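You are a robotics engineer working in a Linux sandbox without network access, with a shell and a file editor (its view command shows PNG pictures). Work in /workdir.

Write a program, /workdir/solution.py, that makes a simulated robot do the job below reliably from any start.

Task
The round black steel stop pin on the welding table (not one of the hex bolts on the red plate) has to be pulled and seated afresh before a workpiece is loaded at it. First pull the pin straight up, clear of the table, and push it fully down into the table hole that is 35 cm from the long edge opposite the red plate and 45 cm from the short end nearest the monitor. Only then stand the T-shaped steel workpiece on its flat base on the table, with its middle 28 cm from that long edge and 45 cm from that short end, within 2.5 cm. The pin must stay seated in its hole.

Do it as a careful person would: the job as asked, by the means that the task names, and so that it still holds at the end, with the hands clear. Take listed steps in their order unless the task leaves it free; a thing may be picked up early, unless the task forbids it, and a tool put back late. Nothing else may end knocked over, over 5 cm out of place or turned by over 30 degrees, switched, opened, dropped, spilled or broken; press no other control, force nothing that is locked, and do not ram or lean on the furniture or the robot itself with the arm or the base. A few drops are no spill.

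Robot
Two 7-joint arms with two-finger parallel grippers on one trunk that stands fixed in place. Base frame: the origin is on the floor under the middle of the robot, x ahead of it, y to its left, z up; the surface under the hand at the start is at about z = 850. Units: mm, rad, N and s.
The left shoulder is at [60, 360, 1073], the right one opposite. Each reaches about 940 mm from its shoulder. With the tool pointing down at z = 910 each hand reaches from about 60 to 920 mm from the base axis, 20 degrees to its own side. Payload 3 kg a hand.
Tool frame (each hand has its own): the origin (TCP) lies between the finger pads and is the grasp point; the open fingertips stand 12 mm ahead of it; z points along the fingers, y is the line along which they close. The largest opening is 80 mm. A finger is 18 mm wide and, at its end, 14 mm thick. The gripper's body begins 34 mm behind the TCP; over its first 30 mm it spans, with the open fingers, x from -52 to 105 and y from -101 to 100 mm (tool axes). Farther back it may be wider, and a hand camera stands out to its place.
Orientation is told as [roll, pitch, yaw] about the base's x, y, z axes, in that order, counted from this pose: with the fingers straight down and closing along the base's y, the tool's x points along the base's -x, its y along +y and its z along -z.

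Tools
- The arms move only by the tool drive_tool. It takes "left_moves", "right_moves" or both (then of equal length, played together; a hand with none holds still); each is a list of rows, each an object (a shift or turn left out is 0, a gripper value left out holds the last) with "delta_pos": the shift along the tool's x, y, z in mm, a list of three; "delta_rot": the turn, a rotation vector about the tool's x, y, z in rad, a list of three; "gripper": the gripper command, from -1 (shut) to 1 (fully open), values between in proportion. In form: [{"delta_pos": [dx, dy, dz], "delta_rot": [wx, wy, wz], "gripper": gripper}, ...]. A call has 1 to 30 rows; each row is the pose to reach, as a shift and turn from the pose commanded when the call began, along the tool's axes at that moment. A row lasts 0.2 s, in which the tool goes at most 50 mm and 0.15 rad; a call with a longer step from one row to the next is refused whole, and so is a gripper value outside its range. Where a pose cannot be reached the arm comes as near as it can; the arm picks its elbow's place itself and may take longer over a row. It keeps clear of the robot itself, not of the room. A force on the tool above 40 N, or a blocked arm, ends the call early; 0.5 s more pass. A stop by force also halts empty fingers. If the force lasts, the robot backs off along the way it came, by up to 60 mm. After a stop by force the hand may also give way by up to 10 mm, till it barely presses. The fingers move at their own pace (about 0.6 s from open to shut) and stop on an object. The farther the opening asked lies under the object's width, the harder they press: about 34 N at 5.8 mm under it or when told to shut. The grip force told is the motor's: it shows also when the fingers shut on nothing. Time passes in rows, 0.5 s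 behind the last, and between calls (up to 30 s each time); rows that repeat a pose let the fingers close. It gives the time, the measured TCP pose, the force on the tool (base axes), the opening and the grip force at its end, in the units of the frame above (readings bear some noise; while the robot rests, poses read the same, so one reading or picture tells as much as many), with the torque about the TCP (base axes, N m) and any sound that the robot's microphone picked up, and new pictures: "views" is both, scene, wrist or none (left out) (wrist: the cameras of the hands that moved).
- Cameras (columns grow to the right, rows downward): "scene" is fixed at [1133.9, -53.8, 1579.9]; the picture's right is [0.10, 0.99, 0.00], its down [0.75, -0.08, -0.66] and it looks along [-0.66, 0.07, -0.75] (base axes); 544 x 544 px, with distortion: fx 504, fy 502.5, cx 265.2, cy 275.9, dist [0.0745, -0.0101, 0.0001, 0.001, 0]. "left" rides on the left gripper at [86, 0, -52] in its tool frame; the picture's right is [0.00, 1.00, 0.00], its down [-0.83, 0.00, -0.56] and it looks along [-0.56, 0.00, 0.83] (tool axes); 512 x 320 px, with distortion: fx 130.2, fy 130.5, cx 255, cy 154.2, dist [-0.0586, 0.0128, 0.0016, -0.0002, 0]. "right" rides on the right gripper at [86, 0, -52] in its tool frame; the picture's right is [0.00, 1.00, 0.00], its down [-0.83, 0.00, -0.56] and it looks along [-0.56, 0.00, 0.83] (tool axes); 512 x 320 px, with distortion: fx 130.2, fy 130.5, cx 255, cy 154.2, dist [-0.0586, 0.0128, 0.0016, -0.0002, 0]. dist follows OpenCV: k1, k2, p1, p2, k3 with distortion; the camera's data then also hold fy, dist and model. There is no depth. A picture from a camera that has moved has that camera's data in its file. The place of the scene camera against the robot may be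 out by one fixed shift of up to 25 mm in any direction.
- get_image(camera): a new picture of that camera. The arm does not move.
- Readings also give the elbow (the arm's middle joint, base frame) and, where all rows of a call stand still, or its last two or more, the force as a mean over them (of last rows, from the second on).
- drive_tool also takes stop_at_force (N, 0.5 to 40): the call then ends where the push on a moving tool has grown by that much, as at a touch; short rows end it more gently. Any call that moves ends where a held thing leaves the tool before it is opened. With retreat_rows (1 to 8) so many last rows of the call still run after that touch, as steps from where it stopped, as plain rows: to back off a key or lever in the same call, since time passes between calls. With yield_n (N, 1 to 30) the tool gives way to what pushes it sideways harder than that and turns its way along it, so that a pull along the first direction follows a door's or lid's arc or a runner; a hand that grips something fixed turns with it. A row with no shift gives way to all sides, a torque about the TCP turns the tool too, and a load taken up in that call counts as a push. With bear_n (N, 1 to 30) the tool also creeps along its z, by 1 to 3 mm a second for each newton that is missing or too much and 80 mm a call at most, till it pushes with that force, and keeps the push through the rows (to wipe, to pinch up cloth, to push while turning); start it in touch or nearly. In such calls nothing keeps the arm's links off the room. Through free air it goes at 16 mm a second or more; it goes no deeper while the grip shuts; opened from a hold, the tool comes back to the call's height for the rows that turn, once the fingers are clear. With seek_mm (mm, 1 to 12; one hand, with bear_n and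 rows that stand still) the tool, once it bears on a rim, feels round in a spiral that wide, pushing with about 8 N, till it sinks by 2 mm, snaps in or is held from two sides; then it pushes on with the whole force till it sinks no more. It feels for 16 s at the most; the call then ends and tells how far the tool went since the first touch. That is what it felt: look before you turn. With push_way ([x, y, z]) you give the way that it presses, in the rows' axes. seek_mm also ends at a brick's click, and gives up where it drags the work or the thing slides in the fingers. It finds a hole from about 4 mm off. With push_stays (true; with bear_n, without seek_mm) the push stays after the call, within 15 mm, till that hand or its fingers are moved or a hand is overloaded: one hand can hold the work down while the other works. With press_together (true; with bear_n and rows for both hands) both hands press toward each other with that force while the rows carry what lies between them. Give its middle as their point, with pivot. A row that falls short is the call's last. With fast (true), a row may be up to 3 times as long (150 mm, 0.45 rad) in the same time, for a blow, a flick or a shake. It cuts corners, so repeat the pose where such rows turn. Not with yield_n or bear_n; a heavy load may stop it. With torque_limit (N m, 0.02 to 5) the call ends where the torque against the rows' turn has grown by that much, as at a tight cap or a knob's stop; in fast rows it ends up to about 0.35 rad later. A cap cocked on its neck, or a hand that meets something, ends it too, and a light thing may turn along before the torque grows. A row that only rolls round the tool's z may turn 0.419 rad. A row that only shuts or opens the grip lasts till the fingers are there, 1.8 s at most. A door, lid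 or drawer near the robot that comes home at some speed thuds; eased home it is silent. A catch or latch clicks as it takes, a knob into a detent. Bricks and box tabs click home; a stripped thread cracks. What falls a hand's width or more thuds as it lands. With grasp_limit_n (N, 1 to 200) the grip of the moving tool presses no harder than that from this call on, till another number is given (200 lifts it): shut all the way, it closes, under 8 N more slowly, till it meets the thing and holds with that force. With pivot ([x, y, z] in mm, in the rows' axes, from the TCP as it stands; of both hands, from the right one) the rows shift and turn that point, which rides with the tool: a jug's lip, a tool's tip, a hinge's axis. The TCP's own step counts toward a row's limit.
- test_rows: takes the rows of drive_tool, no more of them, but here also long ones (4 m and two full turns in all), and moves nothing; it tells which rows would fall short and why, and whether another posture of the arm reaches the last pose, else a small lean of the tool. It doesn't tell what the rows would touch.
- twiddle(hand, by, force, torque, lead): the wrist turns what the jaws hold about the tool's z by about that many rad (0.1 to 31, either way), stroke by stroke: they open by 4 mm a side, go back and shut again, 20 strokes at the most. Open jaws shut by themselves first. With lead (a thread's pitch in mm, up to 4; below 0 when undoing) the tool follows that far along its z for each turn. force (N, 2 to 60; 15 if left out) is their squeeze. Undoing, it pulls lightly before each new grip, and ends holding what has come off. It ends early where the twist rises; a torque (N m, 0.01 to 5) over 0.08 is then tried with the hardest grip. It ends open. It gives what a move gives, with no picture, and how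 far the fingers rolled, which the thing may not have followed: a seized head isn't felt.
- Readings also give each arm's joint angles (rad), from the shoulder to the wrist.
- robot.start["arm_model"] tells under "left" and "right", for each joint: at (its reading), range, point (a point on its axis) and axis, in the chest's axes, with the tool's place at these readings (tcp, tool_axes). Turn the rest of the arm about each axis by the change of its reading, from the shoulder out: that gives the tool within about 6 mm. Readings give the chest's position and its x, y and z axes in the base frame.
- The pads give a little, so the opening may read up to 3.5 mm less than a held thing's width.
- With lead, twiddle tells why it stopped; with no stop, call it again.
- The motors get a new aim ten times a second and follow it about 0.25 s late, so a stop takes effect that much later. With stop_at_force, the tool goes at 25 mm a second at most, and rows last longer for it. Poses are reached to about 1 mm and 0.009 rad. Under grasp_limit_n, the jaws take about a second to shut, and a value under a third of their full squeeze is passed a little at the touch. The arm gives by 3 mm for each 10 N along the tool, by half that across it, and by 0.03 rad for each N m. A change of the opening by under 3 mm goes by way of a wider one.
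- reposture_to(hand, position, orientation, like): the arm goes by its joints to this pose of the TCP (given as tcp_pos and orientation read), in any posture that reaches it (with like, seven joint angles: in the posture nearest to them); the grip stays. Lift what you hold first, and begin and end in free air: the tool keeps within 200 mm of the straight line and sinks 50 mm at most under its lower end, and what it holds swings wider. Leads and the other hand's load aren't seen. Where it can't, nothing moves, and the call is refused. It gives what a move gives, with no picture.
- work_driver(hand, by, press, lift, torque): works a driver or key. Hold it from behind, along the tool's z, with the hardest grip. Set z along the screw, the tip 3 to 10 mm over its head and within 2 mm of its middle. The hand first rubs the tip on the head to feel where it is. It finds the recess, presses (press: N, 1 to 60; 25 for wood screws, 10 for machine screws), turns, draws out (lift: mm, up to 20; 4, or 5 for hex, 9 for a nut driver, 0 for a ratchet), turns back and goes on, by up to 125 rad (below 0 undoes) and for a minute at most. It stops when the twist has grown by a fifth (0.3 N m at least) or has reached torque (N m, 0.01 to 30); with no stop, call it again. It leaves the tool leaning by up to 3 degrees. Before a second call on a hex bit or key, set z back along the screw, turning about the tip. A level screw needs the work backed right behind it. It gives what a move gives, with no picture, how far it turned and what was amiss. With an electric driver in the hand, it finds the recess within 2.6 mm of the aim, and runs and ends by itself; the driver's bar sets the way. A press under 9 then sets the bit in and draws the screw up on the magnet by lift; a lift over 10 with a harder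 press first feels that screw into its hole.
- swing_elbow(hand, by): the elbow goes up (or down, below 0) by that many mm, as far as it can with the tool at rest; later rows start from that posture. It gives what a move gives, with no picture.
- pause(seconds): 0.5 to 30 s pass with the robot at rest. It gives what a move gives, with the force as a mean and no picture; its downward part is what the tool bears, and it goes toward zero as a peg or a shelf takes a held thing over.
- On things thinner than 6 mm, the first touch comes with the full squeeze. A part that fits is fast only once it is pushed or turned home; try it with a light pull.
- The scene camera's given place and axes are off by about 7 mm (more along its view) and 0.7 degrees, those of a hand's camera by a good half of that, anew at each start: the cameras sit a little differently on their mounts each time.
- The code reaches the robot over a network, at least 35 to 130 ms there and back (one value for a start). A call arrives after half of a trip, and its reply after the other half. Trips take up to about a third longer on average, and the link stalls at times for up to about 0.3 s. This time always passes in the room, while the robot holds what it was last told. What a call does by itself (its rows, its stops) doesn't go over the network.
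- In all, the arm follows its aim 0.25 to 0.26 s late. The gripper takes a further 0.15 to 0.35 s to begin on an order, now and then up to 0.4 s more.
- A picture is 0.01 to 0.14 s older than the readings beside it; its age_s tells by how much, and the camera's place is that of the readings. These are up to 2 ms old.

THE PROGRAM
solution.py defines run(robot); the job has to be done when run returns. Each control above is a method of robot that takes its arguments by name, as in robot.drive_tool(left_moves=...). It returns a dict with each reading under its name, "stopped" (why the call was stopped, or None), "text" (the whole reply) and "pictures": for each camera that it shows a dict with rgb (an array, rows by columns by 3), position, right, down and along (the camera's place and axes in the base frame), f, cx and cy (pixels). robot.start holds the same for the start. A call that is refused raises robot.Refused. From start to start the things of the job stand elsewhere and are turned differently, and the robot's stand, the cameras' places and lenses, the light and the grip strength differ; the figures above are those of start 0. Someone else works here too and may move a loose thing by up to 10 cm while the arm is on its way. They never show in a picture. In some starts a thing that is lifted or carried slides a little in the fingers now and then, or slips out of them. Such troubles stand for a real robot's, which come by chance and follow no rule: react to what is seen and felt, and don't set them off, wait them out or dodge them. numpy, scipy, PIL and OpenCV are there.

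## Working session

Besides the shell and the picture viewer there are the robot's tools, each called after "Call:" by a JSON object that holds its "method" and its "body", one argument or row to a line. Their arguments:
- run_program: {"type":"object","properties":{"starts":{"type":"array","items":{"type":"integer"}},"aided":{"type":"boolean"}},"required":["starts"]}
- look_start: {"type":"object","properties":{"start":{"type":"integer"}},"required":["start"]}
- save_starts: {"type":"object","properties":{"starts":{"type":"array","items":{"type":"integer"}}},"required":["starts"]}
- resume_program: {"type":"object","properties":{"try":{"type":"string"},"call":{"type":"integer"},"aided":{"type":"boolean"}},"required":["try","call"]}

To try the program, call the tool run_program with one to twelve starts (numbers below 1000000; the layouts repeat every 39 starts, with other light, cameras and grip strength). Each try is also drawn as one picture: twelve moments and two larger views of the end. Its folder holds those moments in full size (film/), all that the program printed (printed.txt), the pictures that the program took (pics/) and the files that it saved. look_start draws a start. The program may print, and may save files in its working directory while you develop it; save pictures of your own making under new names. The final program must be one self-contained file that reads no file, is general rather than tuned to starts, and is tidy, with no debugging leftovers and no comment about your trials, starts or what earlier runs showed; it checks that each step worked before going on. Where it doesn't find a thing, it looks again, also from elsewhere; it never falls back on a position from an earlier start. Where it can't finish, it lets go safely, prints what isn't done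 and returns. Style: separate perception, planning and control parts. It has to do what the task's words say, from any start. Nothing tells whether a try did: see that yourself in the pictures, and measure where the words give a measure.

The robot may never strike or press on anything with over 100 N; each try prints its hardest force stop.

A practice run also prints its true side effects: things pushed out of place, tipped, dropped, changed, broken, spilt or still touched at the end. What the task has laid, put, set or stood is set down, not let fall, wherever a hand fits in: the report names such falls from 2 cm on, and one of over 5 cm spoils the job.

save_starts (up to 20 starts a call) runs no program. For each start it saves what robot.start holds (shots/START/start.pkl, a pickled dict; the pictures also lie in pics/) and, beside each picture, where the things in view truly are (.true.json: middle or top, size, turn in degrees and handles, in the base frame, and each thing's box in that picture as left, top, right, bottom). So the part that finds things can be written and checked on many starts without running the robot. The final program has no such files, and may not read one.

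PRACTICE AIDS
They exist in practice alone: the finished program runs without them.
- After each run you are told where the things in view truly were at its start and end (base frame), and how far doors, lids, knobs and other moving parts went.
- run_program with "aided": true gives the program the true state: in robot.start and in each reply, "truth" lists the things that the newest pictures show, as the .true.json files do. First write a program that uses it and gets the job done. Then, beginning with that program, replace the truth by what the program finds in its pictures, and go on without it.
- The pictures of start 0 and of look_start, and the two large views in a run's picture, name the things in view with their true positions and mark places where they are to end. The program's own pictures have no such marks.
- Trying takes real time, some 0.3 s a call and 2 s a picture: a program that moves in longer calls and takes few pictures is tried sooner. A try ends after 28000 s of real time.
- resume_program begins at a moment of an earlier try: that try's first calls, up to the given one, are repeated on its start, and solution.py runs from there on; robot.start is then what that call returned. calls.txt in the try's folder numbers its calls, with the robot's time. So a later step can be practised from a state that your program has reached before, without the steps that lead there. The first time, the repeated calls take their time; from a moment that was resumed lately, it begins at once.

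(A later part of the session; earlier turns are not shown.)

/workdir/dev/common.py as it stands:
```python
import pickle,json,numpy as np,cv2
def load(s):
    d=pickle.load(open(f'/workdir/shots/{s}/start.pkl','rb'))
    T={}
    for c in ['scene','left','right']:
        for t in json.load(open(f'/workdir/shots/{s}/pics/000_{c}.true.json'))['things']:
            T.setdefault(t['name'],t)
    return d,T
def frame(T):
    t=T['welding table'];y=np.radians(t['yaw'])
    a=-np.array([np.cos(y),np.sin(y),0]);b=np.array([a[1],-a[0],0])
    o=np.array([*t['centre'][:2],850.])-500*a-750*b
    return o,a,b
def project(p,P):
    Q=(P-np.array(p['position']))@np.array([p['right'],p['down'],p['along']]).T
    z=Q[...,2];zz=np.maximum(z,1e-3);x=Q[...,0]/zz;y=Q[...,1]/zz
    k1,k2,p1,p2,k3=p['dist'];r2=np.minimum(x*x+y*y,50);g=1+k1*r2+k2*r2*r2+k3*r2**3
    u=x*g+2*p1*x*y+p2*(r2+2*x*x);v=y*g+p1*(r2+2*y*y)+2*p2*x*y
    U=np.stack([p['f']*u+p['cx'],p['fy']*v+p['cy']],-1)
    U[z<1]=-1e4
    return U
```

View /workdir/pics/o.png

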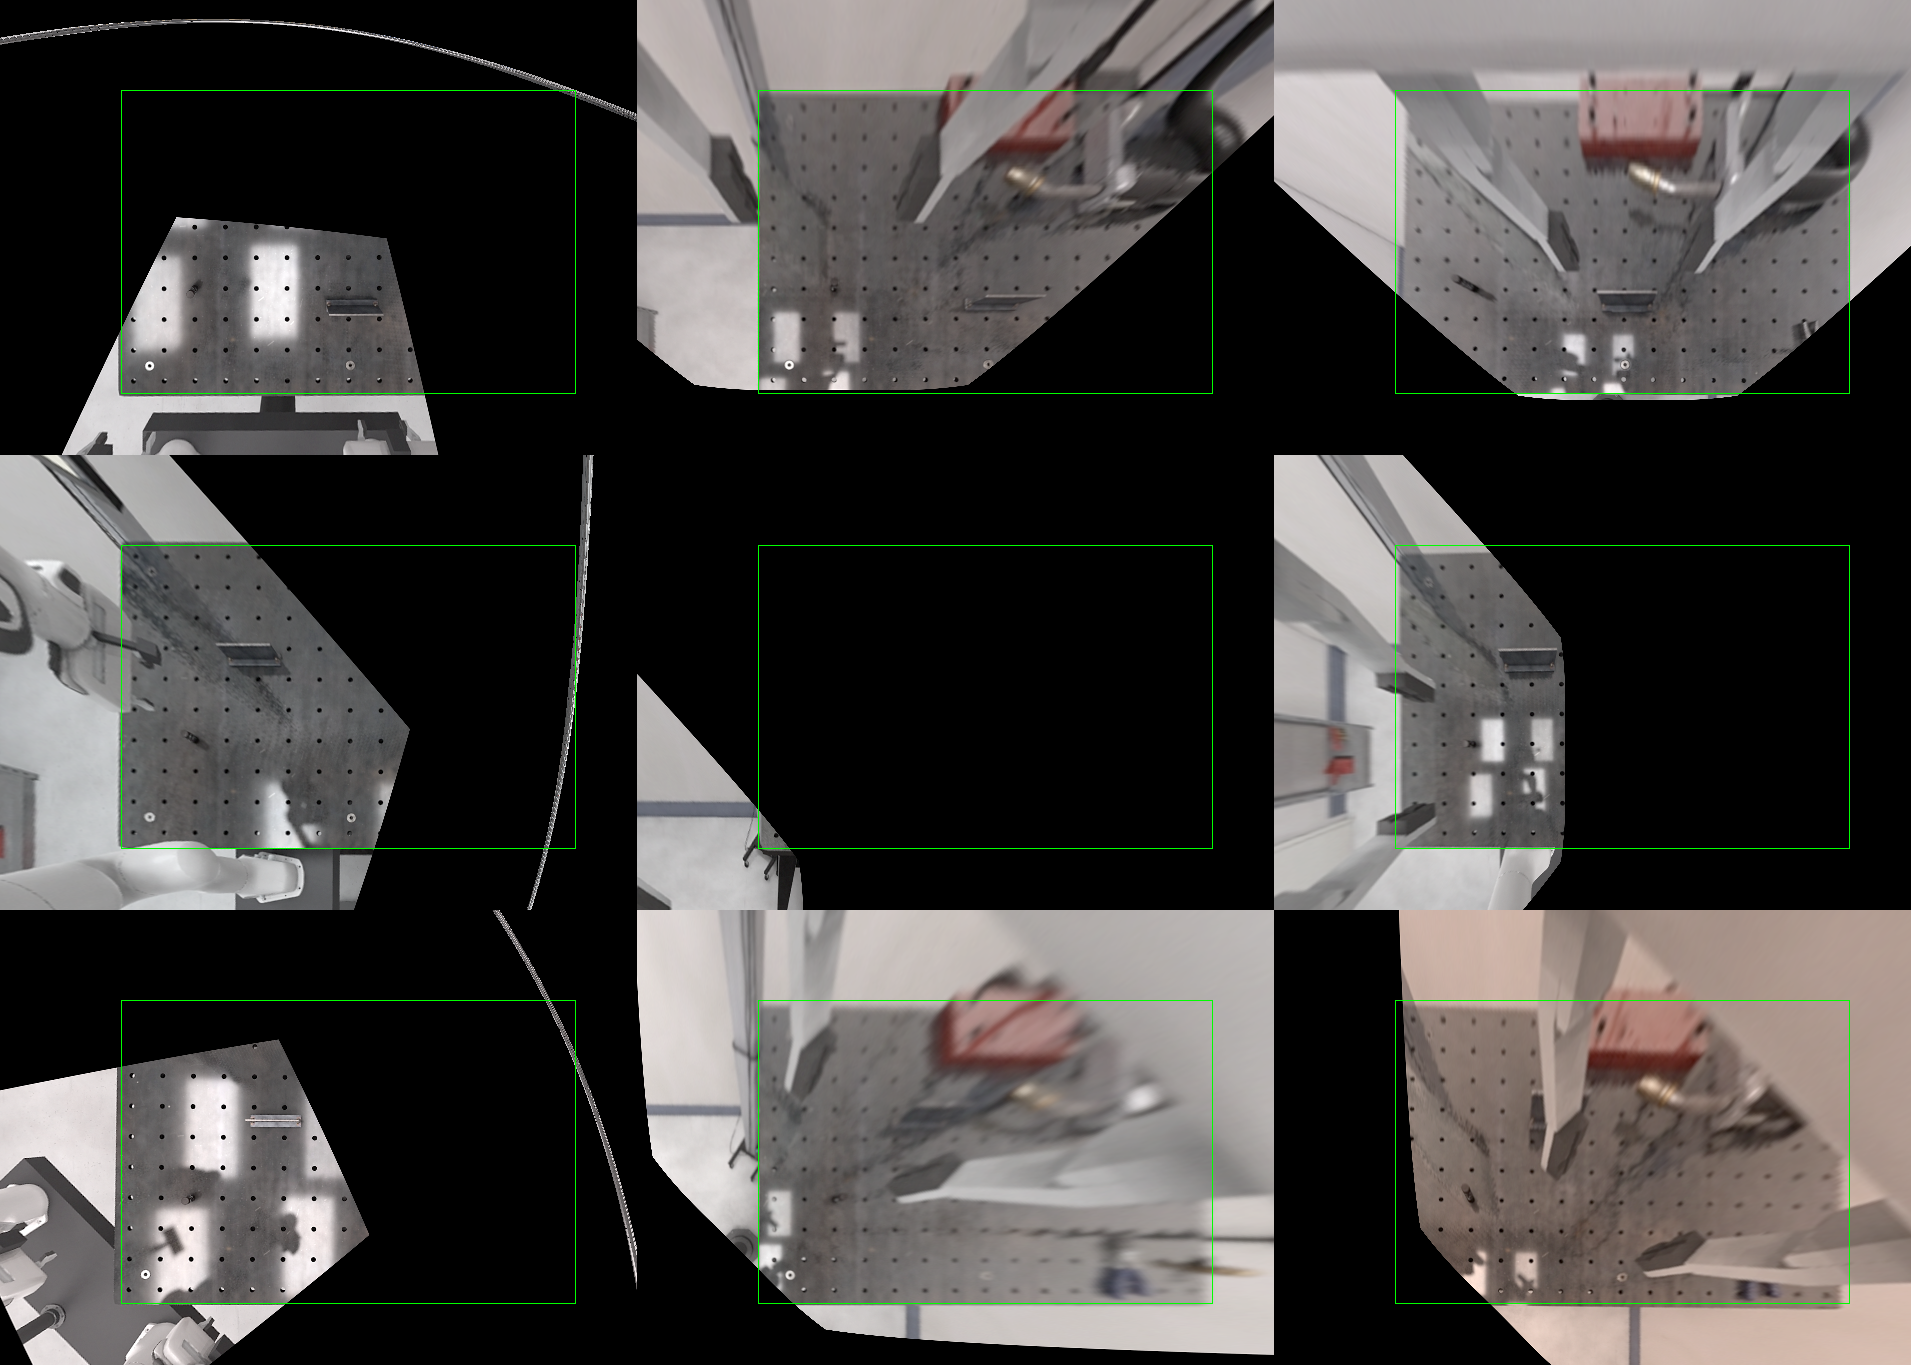

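```bash
cd /workdir; cat > dev/lib0.py <<'E'
import numpy as np, pickle
from scipy.spatial.transform import Rotation as Rot
R0=np.diag([-1.,1,-1]); UP=np.array([0,0,1.])
def rot(v): return Rot.from_rotvec(v).as_matrix()
def rotvec(R): return Rot.from_matrix(R).as_rotvec()
def att(yaw,lean=0.):
    return rot(UP*yaw)@rot([0,-lean,0])@R0
class Arm:
    def __init__(s,robot,side):
        s.robot=robot;s.side=side;s.r=robot.start;s.log=[]
    @property
    def p(s): return np.array(s.r[s.side+'_tcp_pos'])
    @property
    def R(s): return Rot.from_euler('xyz',s.r[s.side+'_orientation']).as_matrix()@R0
    def show(s,tag):
        r=s.r;h=s.side
        print(tag,'t',r['time_s'],r[h+'_tcp_pos'],r[h+'_orientation'],'F',r[h+'_wrist_force'],'T',r[h+'_ft_torque'],'w',r[h+'_gripper_width'],r[h+'_finger_force'],r['stopped'])
    def go(s,p=None,R=None,grip=None,step=45,hold=0,tag='',**kw):
        p0,Ra=s.p,s.R
        p=p0 if p is None else np.array(p,float);R=Ra if R is None else R
        d=Ra.T@(p-p0);w=rotvec(Ra.T@R)
        n=int(max(1,np.ceil(np.linalg.norm(d)/step),np.ceil(np.linalg.norm(w)/.14)))
        rows=[dict(delta_pos=list(d*min(1,(i+1)/n)),delta_rot=list(w*min(1,(i+1)/n))) for i in range(n+hold)]
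        if grip is not None:
            for r in rows:r['gripper']=grip
        s.r=s.robot.drive_tool(**{s.side+'_moves':rows},**kw);s.show(tag)
        if s.r.get('pictures'): s.log.append((tag,s.r))
        return s.r
def truth(r):
    T={}
    t=r['truth']
    if isinstance(t,dict):
        t=t.get('things',t)
    for x in t: T[x['name']]=x
    return T
E
cat dev/lib0.py > solution.py; cat >> solution.py <<'E'
def run(robot):
    print([m for m in dir(robot) if not m.startswith('_')])
    print(robot.start['truth'])
    T=truth(robot.start)
    pin=np.array(T['steel stop pin']['centre']);hole=np.array(T['fifth row seventh column table hole']['top']);tee=np.array(T['tacked steel tee']['centre'])
    L=Arm(robot,'left');Rr=Arm(robot,'right')
    g=np.array([pin[0],pin[1],870.])
    A=att(0)
    L.go(g+[0,0,150],A,views='wrist',tag='above150')
    print(L.r['text'])
    L.go(g+[0,0,150],att(0.8),views='wrist',tag='above150yaw')
    L.go(g+[0,0,150],att(-0.8),views='wrist',tag='above150yaw-')
    L.go(g+[0,0,60],A,views='wrist',tag='above60')
    L.go(g,A,views='wrist',tag='at',step=20)
    L.go(g,A,tag='at2')
    L.go(grip=-1,hold=4,views='wrist',tag='shut')
    print(L.r['text'])
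    for z in [2,5,10,20,30,40]:
        L.go(g+[0,0,z],A,step=5,hold=2,tag=f'pull{z}')
    print(L.r['text'])
    h=np.array([hole[0],hole[1],870.])
    L.go(h+[-20,30,40],A,views='wrist',tag='near')
    L.go(h+[0,0,34],A,views='both',tag='over')
    L.go(h+[0,0,34],A,tag='over')
    for z in [28,24,20,15,10,5,2,0,-2,-4]:
        L.go(h+[0,0,z],A,step=3,hold=2,tag=f'in{z}',stop_at_force=15)
    print(L.r['text'])
    L.go(grip=1,hold=2,tag='open',views='wrist')
    L.go(h+[0,0,50],grip=1,tag='up',views='wrist')
    L.go(grip=-1,hold=2,tag='shut')
    L.go(h+[0,0,20],step=3,stop_at_force=10,tag='press')
    print(L.r['text'])
    L.go(h+[0,0,80],grip=1,tag='up',views='wrist')
    L.go(h+[-150,300,250],grip=1,tag='away')
    B=att(np.pi/2)
    t=np.array([tee[0],tee[1],882.])
    print(robot.test_rows(right_moves=[dict(delta_pos=[-500,0,0])])['text'])
    print(robot.test_rows(right_moves=[dict(delta_pos=[-500,0,0])]))
    print(robot.test_rows(right_moves=[dict(delta_pos=[-50,0,0])]))
    Rr.go(t+[0,0,150],A,views='wrist',tag='tee150')
    Rr.go(t+[0,0,150],B,views='wrist',tag='tee150')
    Rr.go(t+[0,0,60],B,views='wrist',tag='tee60')
    Rr.go(t,B,views='wrist',tag='tee0',step=20)
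    Rr.go(grip=-1,hold=4,views='wrist',tag='shut')
    Rr.go(t+[0,0,12],B,hold=3,tag='lift',step=5,views='wrist')
    goal=np.array([hole[0]-70,hole[1],882.])
    Rr.go(goal+[0,0,12],B,hold=3,tag='carry',step=20,views='both')
    Rr.go(goal+[0,0,-5],B,tag='down',step=3,stop_at_force=8)
    Rr.go(grip=0,hold=3,tag='open')
    Rr.go(goal+[0,0,150],B,tag='up',views='both')
    pickle.dump(L.log+Rr.log,open('log.pkl','wb'))
E
```

```text
(no output)
```

Call:
{"method": "run_program", "body": {
  "starts": [0],
  "aided": true
}}

```text
start 0: the program ran to its end; ended at 70 s after 45 calls; force stops 0; side effects: none; picture: runs/004_start0/film.png
truly, at the start (base frame, mm): steel stop pin middle [750.0, 250.0, 855.0], turned 180.0 degrees; fifth row seventh column table hole top [750.0, 50.0, 824.0], turned 180.0 degrees; tacked steel tee middle [696.0, -260.0, 875.0], turned 180.0 degrees; welding table middle [900.0, -250.0, 425.0], turned 180.0 degrees
truly, at the end (base frame, mm): steel stop pin middle [750.0, 50.0, 855.0], turned -180.0 degrees; fifth row seventh column table hole top [750.0, 50.0, 824.0], turned 180.0 degrees; tacked steel tee middle [680.0, -30.0, 875.0], turned -180.0 degrees; welding table middle [900.0, -250.0, 425.0], turned 180.0 degrees
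pin', 'centre': [750.0, 50.0, 855.0], 'size': [25.0, 25.0, 62.0], 'yaw': -180.0, 'tilt': 0, 'foot_top_z': [824.0, 886.0]}, {'name': 'fifth row seventh column table hole', 'top': [750.0, 50.0, 824.0], 'size': [16.0, 16.0], 'yaw': 180.0}, {'name': 'tacked steel tee', 'centre': [696.0, -260.0, 875.0], 'size': [40.0, 165.0, 50.0], 'yaw': 180.0, 'tilt': 0, 'foot_top_z': [850.0, 900.0]}, {'name': 'welding table', 'centre': [900.0, -250.0, 425.0], 'size': [1000.0, 1500.0, 850.0], 'yaw': 180.0, 'tilt': 0, 'foot_top_z': [0.0, 850.0]}], 'pictures': {}}
{'stopped': None, 'text': 'every row is in reach', 'every row is in reach': '', 'truth': [{'name': 'steel stop pin', 'centre': [750.0, 50.0, 855.0], 'size': [25.0, 25.0, 62.0], 'yaw': -180.0, 'tilt': 0, 'foot_top_z': [824.0, 886.0]}, {'name': 'fifth row seventh column table hole', 'top': [750.0, 50.0, 824.0], 'size': [16.0, 16.0], 'yaw': 180.0}, {'name': 'tacked steel tee', 'centre': [696.0, -260.0, 875.0], 'size': [40.0, 165.0, 50.0], 'yaw': 180.0, 'tilt': 0, 'foot_top_z': [850.0, 900.0]}, {'name': 'welding table', 'centre': [900.0, -250.0, 425.0], 'size': [1000.0, 1500.0, 850.0], 'yaw': 180.0, 'tilt': 0, 'foot_top_z': [0.0, 850.0]}], 'pictures': {}}
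tee150 t 50.5 [696.2, -260.1, 1032.9] [0.0, 0.0, 0.0] F [-0.2, 0.2, -0.1] T [0.01, -0.02, -0.01] w 80.2 0.0 None
tee150 t 54.2 [696.6, -260.1, 1030.3] [0.0, 0.004, 1.567] F [0.7, 0.0, -0.1] T [-0.02, -0.01, -0.01] w 80.2 0.0 None
tee60 t 55.1 [697.1, -260.0, 941.9] [0.0, -0.004, 1.575] F [1.3, -0.5, 0.2] T [0.02, 0.03, -0.04] w 80.2 0.0 None
tee0 t 56.3 [695.5, -258.3, 881.9] [0.0, -0.004, 1.575] F [0.4, -1.2, 1.3] T [0.02, 0.02, 0.0] w 80.2 0.1 None
shut t 58.9 [695.2, -257.6, 882.2] [0.0, -0.002, 1.571] F [-0.6, -0.7, 0.4] T [-0.38, -0.05, -0.15] w 6.0 33.2 None
lift t 60.6 [695.1, -261.6, 893.0] [0.0, -0.011, 1.569] F [-0.5, -1.1, -5.3] T [0.19, -0.01, -0.06] w 6.0 33.9 None
carry t 65.0 [680.6, 49.9, 891.8] [0.002, 0.01, 1.567] F [-0.7, 0.0, -3.5] T [-0.01, -0.09, -0.09] w 6.0 33.8 None
down t 66.6 [680.1, 49.2, 884.9] [0.0, 0.011, 1.574] F [-1.1, 0.8, -1.0] T [-0.26, -0.01, -0.05] w 6.0 34.3 stopped in row 5 (right hand): the force on the tool changed by as much as was asked; the commanded pose now lies on the row's line, as far along as the tool got
open t 68.4 [679.5, 49.3, 885.3] [-0.001, 0.002, 1.573] F [0.2, -0.6, 0.1] T [-0.01, 0.0, 0.0] w 39.9 0.1 None
up t 69.7 [680.0, 49.7, 1032.1] [0.0, 0.002, 1.573] F [0.2, -0.2, -0.9] T [0.0, 0.04, 0.01] w 39.9 0.1 None
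```

```bash
cd /workdir; ls runs/004_start0 runs/004_start0/pics | head -80; cut -c1-420 runs/004_start0/printed.txt | grep -v "^left_\(joint\|elbow\)\|^right_\|^chest"; head -5 runs/004_start0/calls.txt | cut -c1-300
```

```text
runs/004_start0:
calls.txt
film
film.png
log.pkl
pics
printed.txt
solution.py

runs/004_start0/pics:
000_left.json
000_left.png
000_right.json
000_right.png
000_scene.json
000_scene.png
001_left.json
001_left.png
002_left.json
002_left.png
003_left.json
003_left.png
005_left.json
005_left.png
006_left.json
006_left.png
008_left.json
008_left.png
017_left.json
017_left.png
018_left.json
018_left.png
018_scene.json
018_scene.png
032_left.json
032_left.png
034_left.json
034_left.png
038_left.json
038_left.png
043_right.json
043_right.png
045_right.json
045_right.png
046_right.json
046_right.png
047_right.json
047_right.png
049_right.json
049_right.png
050_right.json
050_right.png
051_right.json
051_right.png
051_scene.json
051_scene.png
054_right.json
054_right.png
054_scene.json
054_scene.png
['Refused', 'start']
[{'name': 'steel stop pin', 'centre': [750.0, 250.0, 855.0], 'size': [25.0, 25.0, 62.0], 'yaw': 180.0, 'tilt': 0, 'foot_top_z': [824.0, 886.0]}, {'name': 'fifth row seventh column table hole', 'top': [750.0, 50.0, 824.0], 'size': [16.0, 16.0], 'yaw': 180.0}, {'name': 'tacked steel tee', 'centre': [696.0, -260.0, 875.0], 'size': [40.0, 165.0, 50.0], 'yaw': 180.0, 'tilt': 0, 'foot_top_z': [850.0, 900.0]}, {'name': 'wel
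above150 t 1.6 [748.8, 249.9, 1019.1] [0.0, 0.002, 0.0] F [0.1, -0.4, 0.0] T [0.0, 0.0, 0.01] w 80.1 0.2 None
time_s: 1.6
left_tcp_pos: [748.8, 249.9, 1019.1]
left_orientation: [0.0, 0.002, 0.0]
left_wrist_force: [0.1, -0.4, 0.0]
left_ft_torque: [0.0, 0.0, 0.01]
left_gripper_width: 80.1
left_finger_force: 0.2
left joints allow a turn about the tool's z of: [4.014, -2.094]
above150yaw t 3.4 [751.2, 250.0, 1020.6] [-0.002, 0.002, 0.805] F [0.3, -0.1, 0.2] T [0.04, 0.01, -0.05] w 80.1 0.1 None
above150yaw- t 6.3 [750.4, 250.1, 1020.6] [0.003, 0.004, -0.808] F [-0.1, -1.0, -0.1] T [-0.02, -0.04, 0.03] w 80.1 0.0 None
above60 t 8.1 [749.5, 249.5, 929.9] [-0.005, -0.002, 0.009] F [-0.4, -0.8, 0.5] T [0.02, -0.03, -0.01] w 80.1 0.1 None
at t 9.3 [750.9, 250.7, 869.7] [0.005, -0.002, -0.005] F [0.1, -0.1, 0.6] T [-0.01, 0.02, 0.01] w 80.1 0.1 None
at2 t 10.0 [749.7, 249.5, 869.5] [-0.005, -0.002, -0.005] F [-0.2, -0.5, 0.0] T [-0.01, -0.03, -0.02] w 80.1 0.1 None
shut t 12.2 [749.8, 249.9, 869.5] [-0.004, -0.002, -0.005] F [-0.5, 0.7, 0.7] T [0.02, 0.01, 0.01] w 25.1 34.1 None
time_s: 12.2
left_tcp_pos: [749.8, 249.9, 869.5]
left_orientation: [-0.004, -0.002, -0.005]
left_wrist_force: [-0.5, 0.7, 0.7]
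left_mean force: [0.12, -0.29, 0.12]
left_ft_torque: [0.02, 0.01, 0.01]
left_gripper_width: 25.1
left_finger_force: 34.1
left joints allow a turn about the tool's z of: [4.189, -2.269]
pull2 t 13.3 [749.9, 250.1, 871.3] [0.0, 0.003, 0.005] F [0.0, -0.5, -1.9] T [-0.01, 0.02, 0.0] w 25.1 33.8 None
pull5 t 14.5 [749.8, 249.7, 875.5] [0.0, 0.004, -0.003] F [-0.8, -0.6, -1.9] T [0.02, -0.01, -0.01] w 25.1 33.8 None
pull10 t 15.6 [749.7, 249.8, 880.3] [0.0, -0.004, 0.005] F [-1.1, -0.7, -1.3] T [0.01, 0.04, 0.02] w 25.1 34.1 None
pull20 t 17.0 [749.7, 250.1, 889.8] [-0.004, -0.004, -0.005] F [0.4, -2.4, -2.6] T [-0.1, 0.0, 0.03] w 25.1 34.1 None
pull30 t 18.5 [750.4, 249.7, 899.7] [0.005, 0.007, -0.004] F [0.6, -0.4, -1.5] T [-0.01, 0.01, 0.0] w 25.1 33.8 None
pull40 t 20.1 [750.6, 249.9, 910.9] [0.005, -0.002, 0.005] F [-1.6, 0.0, -2.3] T [-0.03, 0.01, -0.02] w 25.1 34.4 None
time_s: 20.1
left_tcp_pos: [750.6, 249.9, 910.9]
left_orientation: [0.005, -0.002, 0.005]
left_wrist_force: [-1.6, 0.0, -2.3]
left_mean force: [-0.19, -0.01, -1.8]
left_ft_torque: [-0.03, 0.01, -0.02]
left_gripper_width: 25.1
left_finger_force: 34.4
left joints allow a turn about the tool's z of: [4.189, -2.269]
near t 21.4 [731.0, 80.6, 911.4] [-0.003, 0.0, 0.002] F [0.2, -0.9, -1.4] T [-0.02, 0.01, -0.01] w 25.1 33.8 None
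over t 22.2 [750.4, 49.3, 903.7] [-0.003, 0.002, 0.002] F [0.4, -1.0, -1.3] T [-0.07, -0.01, 0.01] w 25.1 34.5 None
over t 23.0 [749.6, 50.5, 903.8] [-0.002, 0.002, 0.0] F [0.4, -0.1, -1.0] T [-0.02, 0.0, -0.01] w 25.1 34.3 None
in28 t 24.4 [748.9, 51.1, 898.0] [0.005, -0.009, 0.0] F [-0.7, -0.3, -1.6] T [0.01, -0.02, 0.0] w 25.1 33.5 None
in24 t 25.7 [749.9, 49.8, 893.4] [0.002, 0.002, 0.001] F [-0.8, 2.6, -1.2] T [0.08, -0.01, 0.02] w 25.1 33.9 None
in20 t 27.0 [749.6, 49.8, 889.2] [0.0, 0.002, 0.0] F [0.7, 1.8, -1.1] T [0.05, 0.01, -0.03] w 25.1 34.4 None
in15 t 28.4 [749.8, 49.6, 886.1] [0.002, 0.002, 0.001] F [0.3, 2.8, -1.3] T [0.12, 0.0, 0.02] w 25.1 33.8 None
in10 t 29.9 [749.8, 49.8, 879.8] [-0.002, 0.002, -0.009] F [0.0, -0.1, -1.6] T [0.0, -0.02, 0.02] w 25.1 34.4 None
in5 t 31.3 [749.8, 49.8, 875.2] [-0.002, 0.002, 0.0] F [-0.4, 0.5, -1.6] T [-0.01, 0.03, -0.02] w 25.1 34.2 None
in2 t 32.6 [749.8, 49.8, 872.1] [-0.004, -0.007, 0.0] F [0.4, 0.1, -2.0] T [0.0, 0.06, 0.02] w 25.1 34.0 None
in0 t 33.8 [749.8, 50.0, 870.1] [-0.004, 0.005, 0.0] F [-3.2, -0.6, -1.1] T [-0.01, 0.04, -0.02] w 25.1 33.7 None
in-2 t 34.9 [749.6, 49.8, 869.4] [0.002, -0.004, 0.0] F [-1.4, -1.4, 1.4] T [-0.07, 0.05, -0.01] w 25.1 34.2 None
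in-4 t 36.3 [749.7, 49.7, 869.4] [0.002, -0.004, -0.002] F [-7.6, 0.2, 7.6] T [-0.03, 0.17, -0.01] w 25.1 33.9 None
time_s: 36.3
left_tcp_pos: [749.7, 49.7, 869.4]
left_orientation: [0.002, -0.004, -0.002]
left_wrist_force: [-7.6, 0.2, 7.6]
left_mean force: [-7.0, -0.08, 8.31]
left_ft_torque: [-0.03, 0.17, -0.01]
left_gripper_width: 25.1
left_finger_force: 33.9
left joints allow a turn about the tool's z of: [4.363, -1.745]
open t 39.1 [749.7, 49.8, 869.5] [0.004, -0.004, 0.0] F [-0.6, 0.2, 0.3] T [-0.01, 0.0, -0.01] w 79.9 0.1 None
up t 40.0 [751.6, 50.7, 914.6] [0.002, -0.004, 0.0] F [0.2, 0.2, -0.5] T [-0.03, -0.04, -0.02] w 79.9 0.0 None
shut t 41.8 [751.8, 50.3, 915.0] [0.003, 0.002, 0.0] F [-0.6, 0.0, -0.5] T [0.01, 0.01, 0.0] w 0.0 26.7 None
press t 44.4 [750.3, 51.0, 898.1] [0.003, 0.004, 0.0] F [-0.6, 0.5, 1.4] T [0.0, -0.01, 0.0] w 0.0 26.7 stopped in row 9 (left hand): the force on the tool changed by as much as was asked; the commanded pose now lies on the row's line, as far along as the tool got
time_s: 44.4
left_tcp_pos: [750.3, 51.0, 898.1]
left_orientation: [0.003, 0.004, 0.0]
left_wrist_force: [-0.6, 0.5, 1.4]
left_ft_torque: [0.0, -0.01, 0.0]
left_gripper_width: 0.0
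left_finger_force: 26.7
left joints allow a turn about the tool's z of: [4.363, -1.745]
stopped in row 9 (left hand): the force on the tool changed by as much as was asked; the commanded pose now lies on the row's line, as far along as the tool got
up t 45.9 [749.1, 50.5, 948.9] [0.002, -0.002, 0.0] F [-0.4, -0.7, 0.1] T [0.0, -0.01, -0.03] w 79.7 0.0 None
away t 48.2 [601.9, 348.1, 1121.0] [-0.002, -0.002, -0.002] F [0.5, -0.4, -0.4] T [0.04, 0.0, -0.03] w 79.7 0.0 None
right hand would fall short: row 1 (row 1: the arm is stretched; short by 230.0 mm and 0.0 rad; no clear posture reaches the last pose from here)
{'stopped': None, 'text': 'right hand would fall short: row 1 (row 1: the arm is stretched; short by 230.0 mm and 0.0 rad; no clear posture reaches the last pose from here)', 'right hand would fall short': 'row 1 (row 1: the arm is stretched; short by 230.0 mm and 0.0 rad; no clear posture reaches the last pose from here)', 'truth': [{'name': 'steel stop pin', 'centre': [750.0, 50.0, 855.0], 'size': [25.0, 25.0, 62.0
{'stopped': None, 'text': 'every row is in reach', 'every row is in reach': '', 'truth': [{'name': 'steel stop pin', 'centre': [750.0, 50.0, 855.0], 'size': [25.0, 25.0, 62.0], 'yaw': -180.0, 'tilt': 0, 'foot_top_z': [824.0, 886.0]}, {'name': 'fifth row seventh column table hole', 'top': [750.0, 50.0, 824.0], 'size': [16.0, 16.0], 'yaw': 180.0}, {'name': 'tacked steel tee', 'centre': [696.0, -260.0, 875.0], 'size': [
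tee150 t 50.5 [696.2, -260.1, 1032.9] [0.0, 0.0, 0.0] F [-0.2, 0.2, -0.1] T [0.01, -0.02, -0.01] w 80.2 0.0 None
tee150 t 54.2 [696.6, -260.1, 1030.3] [0.0, 0.004, 1.567] F [0.7, 0.0, -0.1] T [-0.02, -0.01, -0.01] w 80.2 0.0 None
tee60 t 55.1 [697.1, -260.0, 941.9] [0.0, -0.004, 1.575] F [1.3, -0.5, 0.2] T [0.02, 0.03, -0.04] w 80.2 0.0 None
tee0 t 56.3 [695.5, -258.3, 881.9] [0.0, -0.004, 1.575] F [0.4, -1.2, 1.3] T [0.02, 0.02, 0.0] w 80.2 0.1 None
shut t 58.9 [695.2, -257.6, 882.2] [0.0, -0.002, 1.571] F [-0.6, -0.7, 0.4] T [-0.38, -0.05, -0.15] w 6.0 33.2 None
lift t 60.6 [695.1, -261.6, 893.0] [0.0, -0.011, 1.569] F [-0.5, -1.1, -5.3] T [0.19, -0.01, -0.06] w 6.0 33.9 None
carry t 65.0 [680.6, 49.9, 891.8] [0.002, 0.01, 1.567] F [-0.7, 0.0, -3.5] T [-0.01, -0.09, -0.09] w 6.0 33.8 None
down t 66.6 [680.1, 49.2, 884.9] [0.0, 0.011, 1.574] F [-1.1, 0.8, -1.0] T [-0.26, -0.01, -0.05] w 6.0 34.3 stopped in row 5 (right hand): the force on the tool changed by as much as was asked; the commanded pose now lies on the row's line, as far along as the tool got
open t 68.4 [679.5, 49.3, 885.3] [-0.001, 0.002, 1.573] F [0.2, -0.6, 0.1] T [-0.01, 0.0, 0.0] w 39.9 0.1 None
up t 69.7 [680.0, 49.7, 1032.1] [0.0, 0.002, 1.573] F [0.2, -0.2, -0.9] T [0.0, 0.04, 0.01] w 39.9 0.1 None
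1 1.6 s drive_tool
2 3.4 s drive_tool
3 6.3 s drive_tool
4 8.1 s drive_tool
5 9.3 s drive_tool
```

View /workdir/runs/004_start0/film.png

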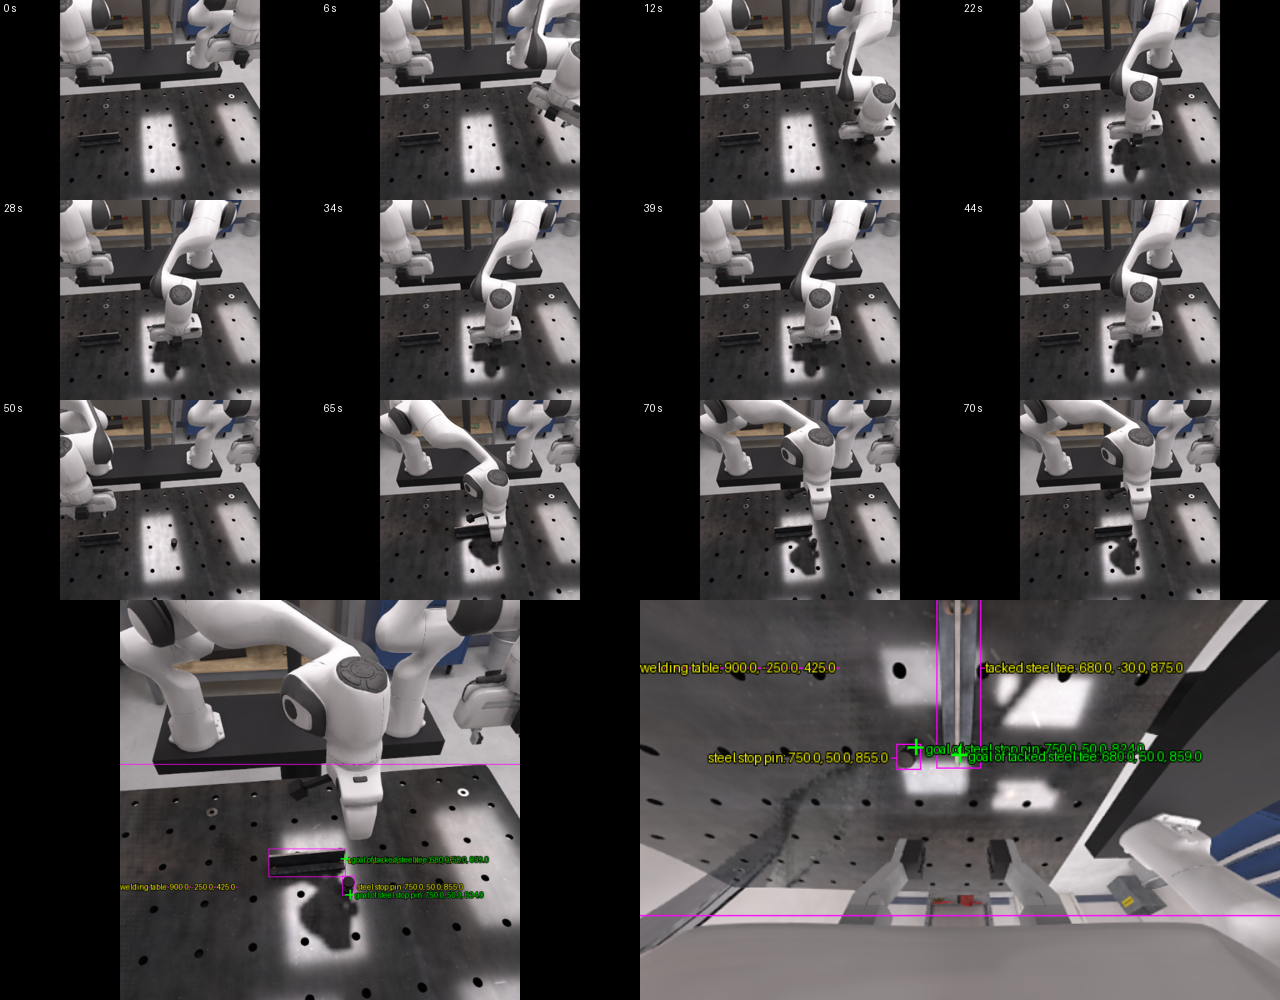

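```bash
cd /workdir; cat > dev/sheet.py <<'E'
import sys,cv2,numpy as np,glob
d=sys.argv[1];names=sys.argv[2].split(',');cols=int(sys.argv[3]) if len(sys.argv)>3 else 3;sc=float(sys.argv[4]) if len(sys.argv)>4 else 1.2
ims=[]
for n in names:
    for f in sorted(glob.glob(f'{d}/pics/{n}*.png')):
        im=cv2.imread(f);im=(255*(im/255.)**0.7).astype(np.uint8)
        if im.shape[0]!=320: im=cv2.copyMakeBorder(cv2.resize(im,(320,320),interpolation=cv2.INTER_AREA),0,0,96,96,0)
        im=cv2.resize(im,None,fx=sc,fy=sc,interpolation=cv2.INTER_CUBIC)
        cv2.putText(im,f.split('/')[-1],(5,im.shape[0]-10),0,.6,(0,200,0),2);ims.append(im)
while len(ims)%cols: ims.append(ims[0]*0)
cv2.imwrite('/workdir/pics/s.png',np.vstack([np.hstack(ims[i:i+cols]) for i in range(0,len(ims),cols)]))
E
python3 dev/sheet.py runs/004_start0 001,005,006,008,017,018_l,034,043,045,046,047,050
python3 -c "
import pickle
for t,r in pickle.load(open('runs/004_start0/log.pkl','rb')):
    print(t,[(x['name'][:9],x.get('centre')) for x in r['truth'] if 'steel' in x['name']])
"
```

```text
above150 [('steel sto', [750.0, 250.0, 855.0]), ('tacked st', [696.0, -260.0, 875.0])]
above150yaw [('steel sto', [750.0, 250.0, 855.0]), ('tacked st', [696.0, -260.0, 875.0])]
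above150yaw- [('steel sto', [750.0, 250.0, 855.0]), ('tacked st', [696.0, -260.0, 875.0])]
above60 [('steel sto', [750.0, 250.0, 855.0]), ('tacked st', [696.0, -260.0, 875.0])]
at [('steel sto', [750.0, 250.0, 855.0]), ('tacked st', [696.0, -260.0, 875.0])]
shut [('steel sto', [750.0, 250.0, 855.0]), ('tacked st', [696.0, -260.0, 875.0])]
near [('steel sto', [731.0, 81.0, 897.0]), ('tacked st', [696.0, -260.0, 875.0])]
over [('steel sto', [751.0, 49.0, 889.0]), ('tacked st', [696.0, -260.0, 875.0])]
open [('steel sto', [750.0, 50.0, 855.0]), ('tacked st', [696.0, -260.0, 875.0])]
up [('steel sto', [750.0, 50.0, 855.0]), ('tacked st', [696.0, -260.0, 875.0])]
up [('steel sto', [750.0, 50.0, 855.0]), ('tacked st', [696.0, -260.0, 875.0])]
tee150 [('steel sto', [750.0, 50.0, 855.0]), ('tacked st', [696.0, -260.0, 875.0])]
tee150 [('steel sto', [750.0, 50.0, 855.0]), ('tacked st', [696.0, -260.0, 875.0])]
tee60 [('steel sto', [750.0, 50.0, 855.0]), ('tacked st', [710.0, -298.0, 875.0])]
tee0 [('steel sto', [750.0, 50.0, 855.0]), ('tacked st', [723.0, -334.0, 875.0])]
shut [('steel sto', [750.0, 50.0, 855.0]), ('tacked st', [695.0, -336.0, 875.0])]
lift [('steel sto', [750.0, 50.0, 855.0]), ('tacked st', [695.0, -339.0, 880.0])]
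carry [('steel sto', [750.0, 50.0, 855.0]), ('tacked st', [680.0, -29.0, 878.0])]
up [('steel sto', [750.0, 50.0, 855.0]), ('tacked st', [680.0, -30.0, 875.0])]
```

View /workdir/pics/s.png

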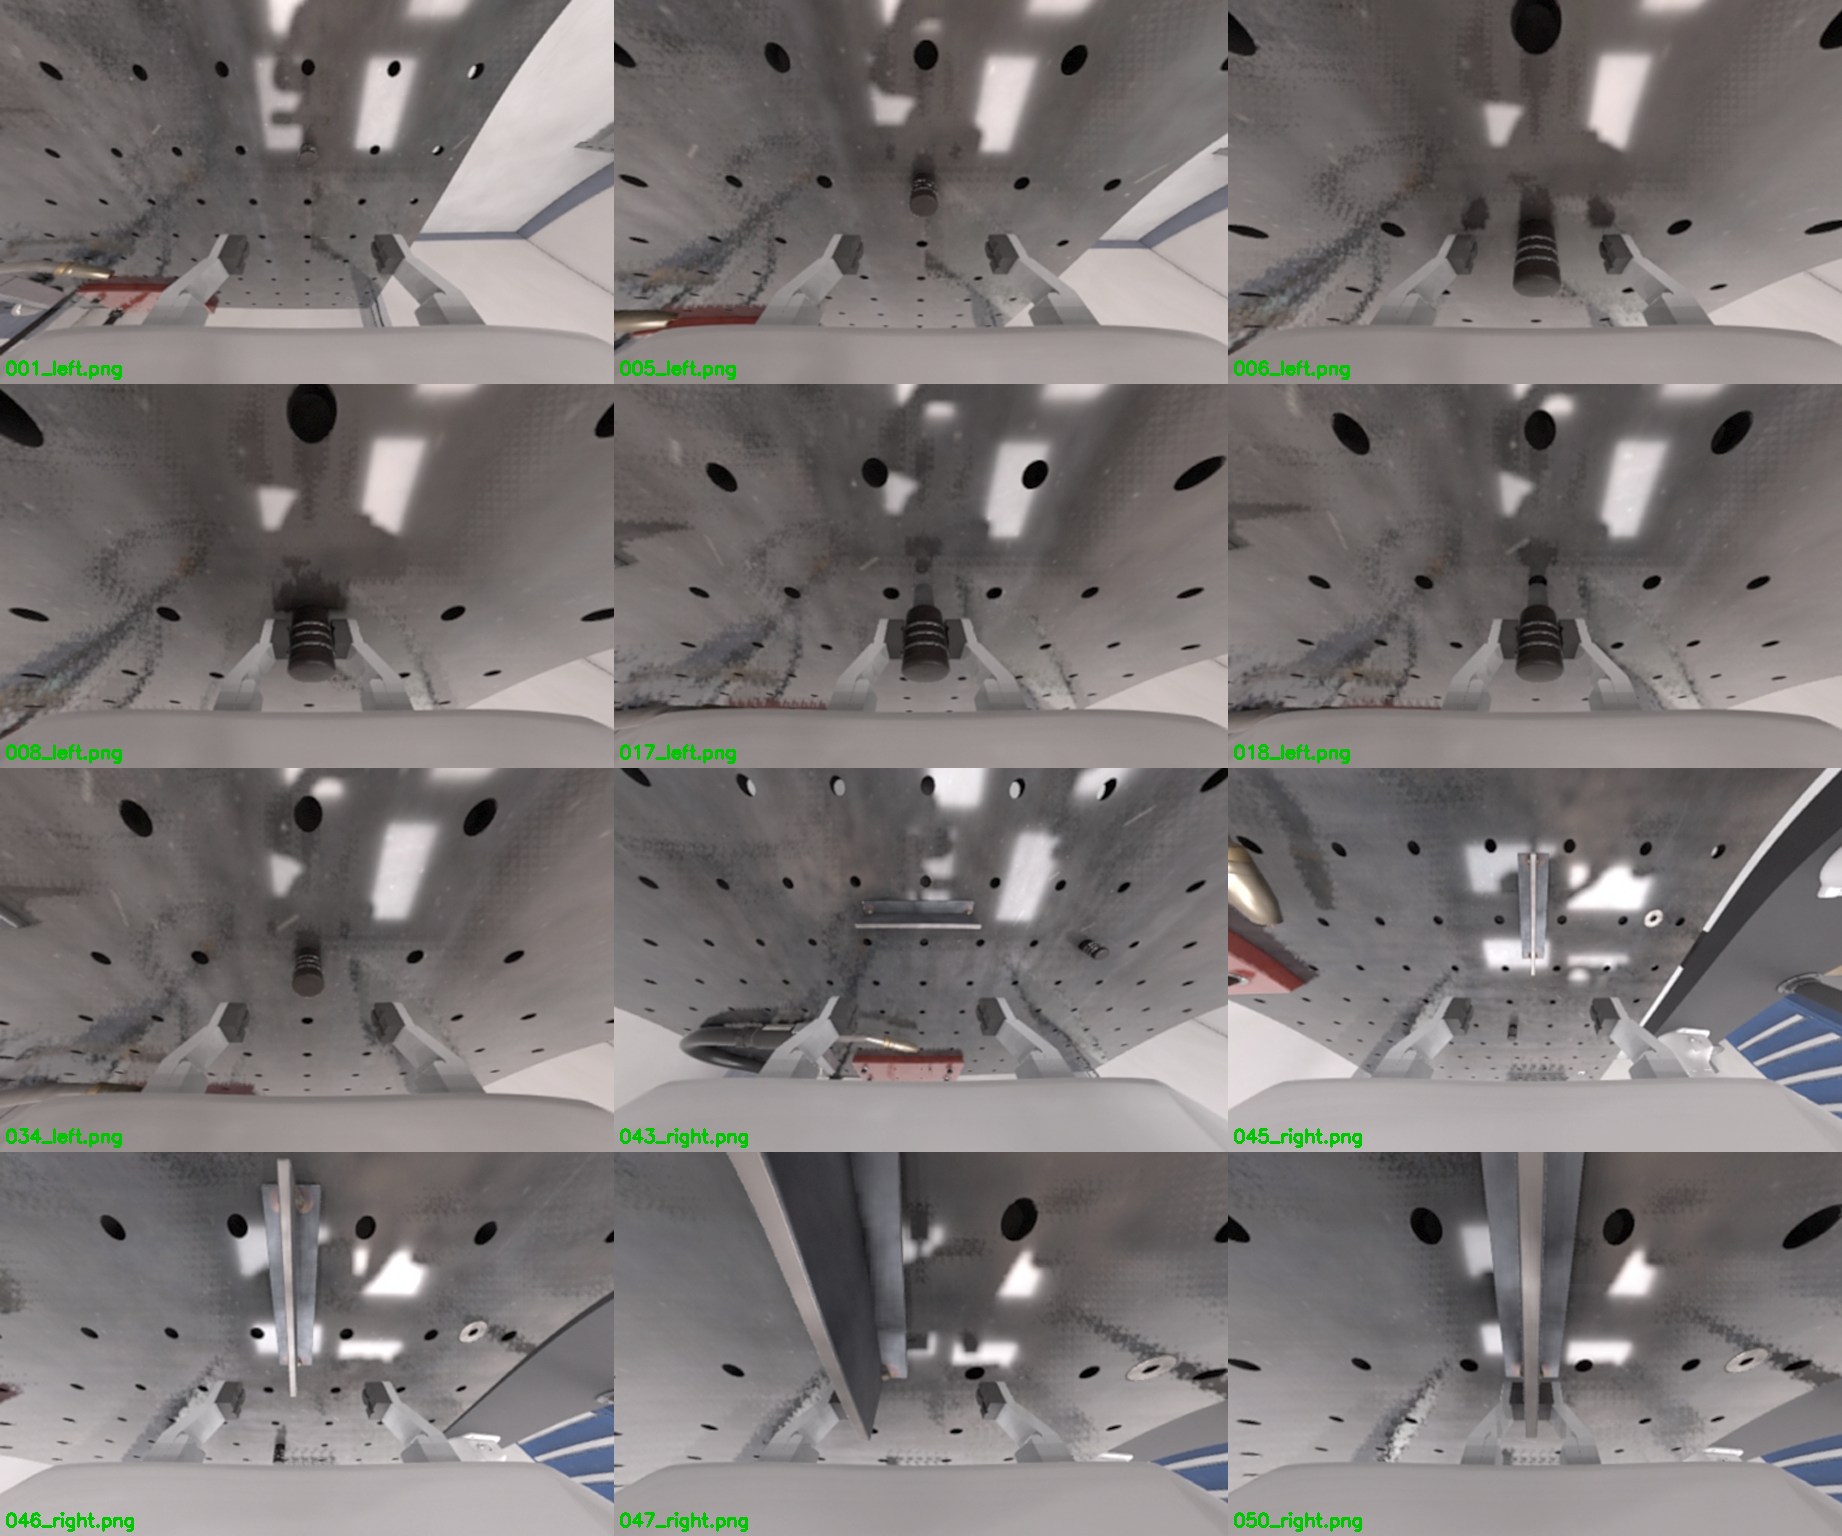

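```bash
cd /workdir/dev; cat > reach.py <<'E'
from common import *
from lib0 import rot,R0,UP
def span(S,p,R):
    z=R[:,2];P=p-207*z-S;h=P@z;return np.hypot(np.linalg.norm(P-h*z)-88,h)
for s in range(39):
    d,T=load(s);t=T['tacked steel tee'];c=np.array([*t['centre'][:2],850.]);y=np.radians(t['yaw'])+np.pi/2
    w=np.array([np.cos(y),np.sin(y),0]);n=np.cross(UP,w)
    best=None
    for side,S in (('L',np.array([60,360,1073.])),('R',np.array([60,-360,1073.]))):
        for rho in np.radians(np.arange(-36,37,3)):
            for phi in np.radians(np.arange(-20,21,5)):
                for off in range(-60,61,10):
                    cost=abs(np.degrees(rho))+.5*abs(np.degrees(phi))+.3*abs(off)+.02*off**2
                    if best and cost>=best[0]: continue
                    Rr=rot(w*rho);R=Rr@rot(n*phi)@rot(UP*y)@R0
                    e=-20*n*np.sign(rho)
                    p=c+e+Rr@(32*UP-e)+off*w
                    if span(S,p,R)<719.4-10: best=(cost,side,round(np.degrees(rho)),round(np.degrees(phi)),off)
    h=np.array(T['fifth row seventh column table hole']['top'],float);h[2]=870
    pl=None
    for lean in range(0,40,2):
        for side,S in (('L',np.array([60,360,1073.])),('R',np.array([60,-360,1073.]))):
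            az=np.arctan2(*(h-S)[1::-1]);R=rot(UP*az)@rot([0,-np.radians(lean),0])@R0
            if pl is None and span(S,h,R)<705: pl=(side,lean)
    print(s,t['centre'],best,pl)
E
python3 reach.py; ls ../runs/004_start0/film
```

```text
0 [696.0, -260.0, 875.0] (np.float64(0.0), 'R', 0, 0, 0) ('L', 0)
1 [841.0, -31.0, 875.0] (np.float64(14.500000000000002), 'R', 12, 5, 0) ('L', 0)
2 [771.0, -112.0, 875.0] (np.float64(0.0), 'R', 0, 0, 0) ('L', 0)
3 [919.0, 48.0, 875.0] (np.float64(36.0), 'L', 36, 0, 0) ('L', 0)
4 [707.0, -188.0, 875.0] (np.float64(0.0), 'R', 0, 0, 0) ('L', 0)
5 [7.0, -1061.0, 875.0] (np.float64(0.0), 'R', 0, 0, 0) ('R', 0)
6 [668.0, -315.0, 875.0] (np.float64(0.0), 'R', 0, 0, 0) ('L', 0)
7 [724.0, -45.0, 875.0] (np.float64(0.0), 'L', 0, 0, 0) ('L', 0)
8 [880.0, -108.0, 875.0] (np.float64(17.5), 'R', 15, 5, 0) ('L', 0)
9 [898.0, -32.0, 875.0] (np.float64(32.0), 'R', 27, 10, 0) ('L', 0)
10 [877.0, -49.0, 875.0] (np.float64(23.5), 'R', 21, 5, 0) ('L', 0)
11 [732.0, -120.0, 875.0] (np.float64(0.0), 'R', 0, 0, 0) ('L', 0)
12 [747.0, -125.0, 875.0] (np.float64(0.0), 'R', 0, 0, 0) ('L', 4)
13 [936.0, -131.0, 875.0] (np.float64(32.5), 'R', 30, 5, 0) ('L', 0)
14 [863.0, 13.0, 875.0] (np.float64(23.5), 'L', 21, -5, 0) ('L', 0)
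15 [880.0, 44.0, 875.0] (np.float64(24.000000000000004), 'L', 24, 0, 0) ('L', 4)
16 [929.0, -88.0, 875.0] (np.float64(35.5), 'R', 33, 5, 0) ('L', 4)
17 [729.0, -195.0, 875.0] (np.float64(0.0), 'R', 0, 0, 0) ('L', 0)
18 [713.0, -273.0, 875.0] (np.float64(0.0), 'R', 0, 0, 0) ('L', 10)
19 [790.0, -8.0, 875.0] (np.float64(5.0), 'R', 0, 10, 0) ('L', 0)
20 [816.0, -207.0, 875.0] (np.float64(0.0), 'R', 0, 0, 0) ('L', 0)
21 [808.0, -175.0, 875.0] (np.float64(0.0), 'R', 0, 0, 0) ('L', 0)
22 [794.0, -13.0, 875.0] (np.float64(5.5), 'R', 3, 5, 0) ('L', 0)
23 [692.0, -242.0, 875.0] (np.float64(0.0), 'R', 0, 0, 0) ('L', 0)
24 [805.0, -95.0, 875.0] (np.float64(0.0), 'R', 0, 0, 0) ('L', 0)
25 [748.0, -173.0, 875.0] (np.float64(0.0), 'R', 0, 0, 0) ('L', 0)
26 [724.0, -258.0, 875.0] (np.float64(0.0), 'R', 0, 0, 0) ('L', 0)
27 [848.0, 34.0, 875.0] (np.float64(17.0), 'L', 12, -10, 0) ('L', 0)
28 [741.0, -179.0, 875.0] (np.float64(0.0), 'R', 0, 0, 0) ('L', 0)
29 [939.0, -83.0, 875.0] (np.float64(43.5), 'R', 36, -15, 0) ('R', 0)
30 [869.0, -239.0, 875.0] (np.float64(6.000000000000001), 'R', 6, 0, 0) ('R', 0)
31 [708.0, -169.0, 875.0] (np.float64(0.0), 'R', 0, 0, 0) ('L', 0)
32 [889.0, -70.0, 875.0] (np.float64(23.5), 'R', 21, 5, 0) ('L', 0)
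33 [850.0, -12.0, 875.0] (np.float64(20.0), 'R', 15, 10, 0) ('L', 4)
34 [772.0, -206.0, 875.0] (np.float64(0.0), 'R', 0, 0, 0) ('L', 0)
35 [756.0, -159.0, 875.0] (np.float64(0.0), 'R', 0, 0, 0) ('L', 0)
36 [814.0, -96.0, 875.0] (np.float64(2.5), 'R', 0, 5, 0) ('L', 0)
37 [807.0, -223.0, 875.0] (np.float64(0.0), 'R', 0, 0, 0) ('L', 0)
38 [792.0, -115.0, 875.0] (np.float64(0.0), 'R', 0, 0, 0) ('L', 0)
00_0s.png
01_6s.png
02_12s.png
03_22s.png
04_28s.png
05_34s.png
06_39s.png
07_44s.png
08_50s.png
09_65s.png
10_70s.png
11_70s.png
```

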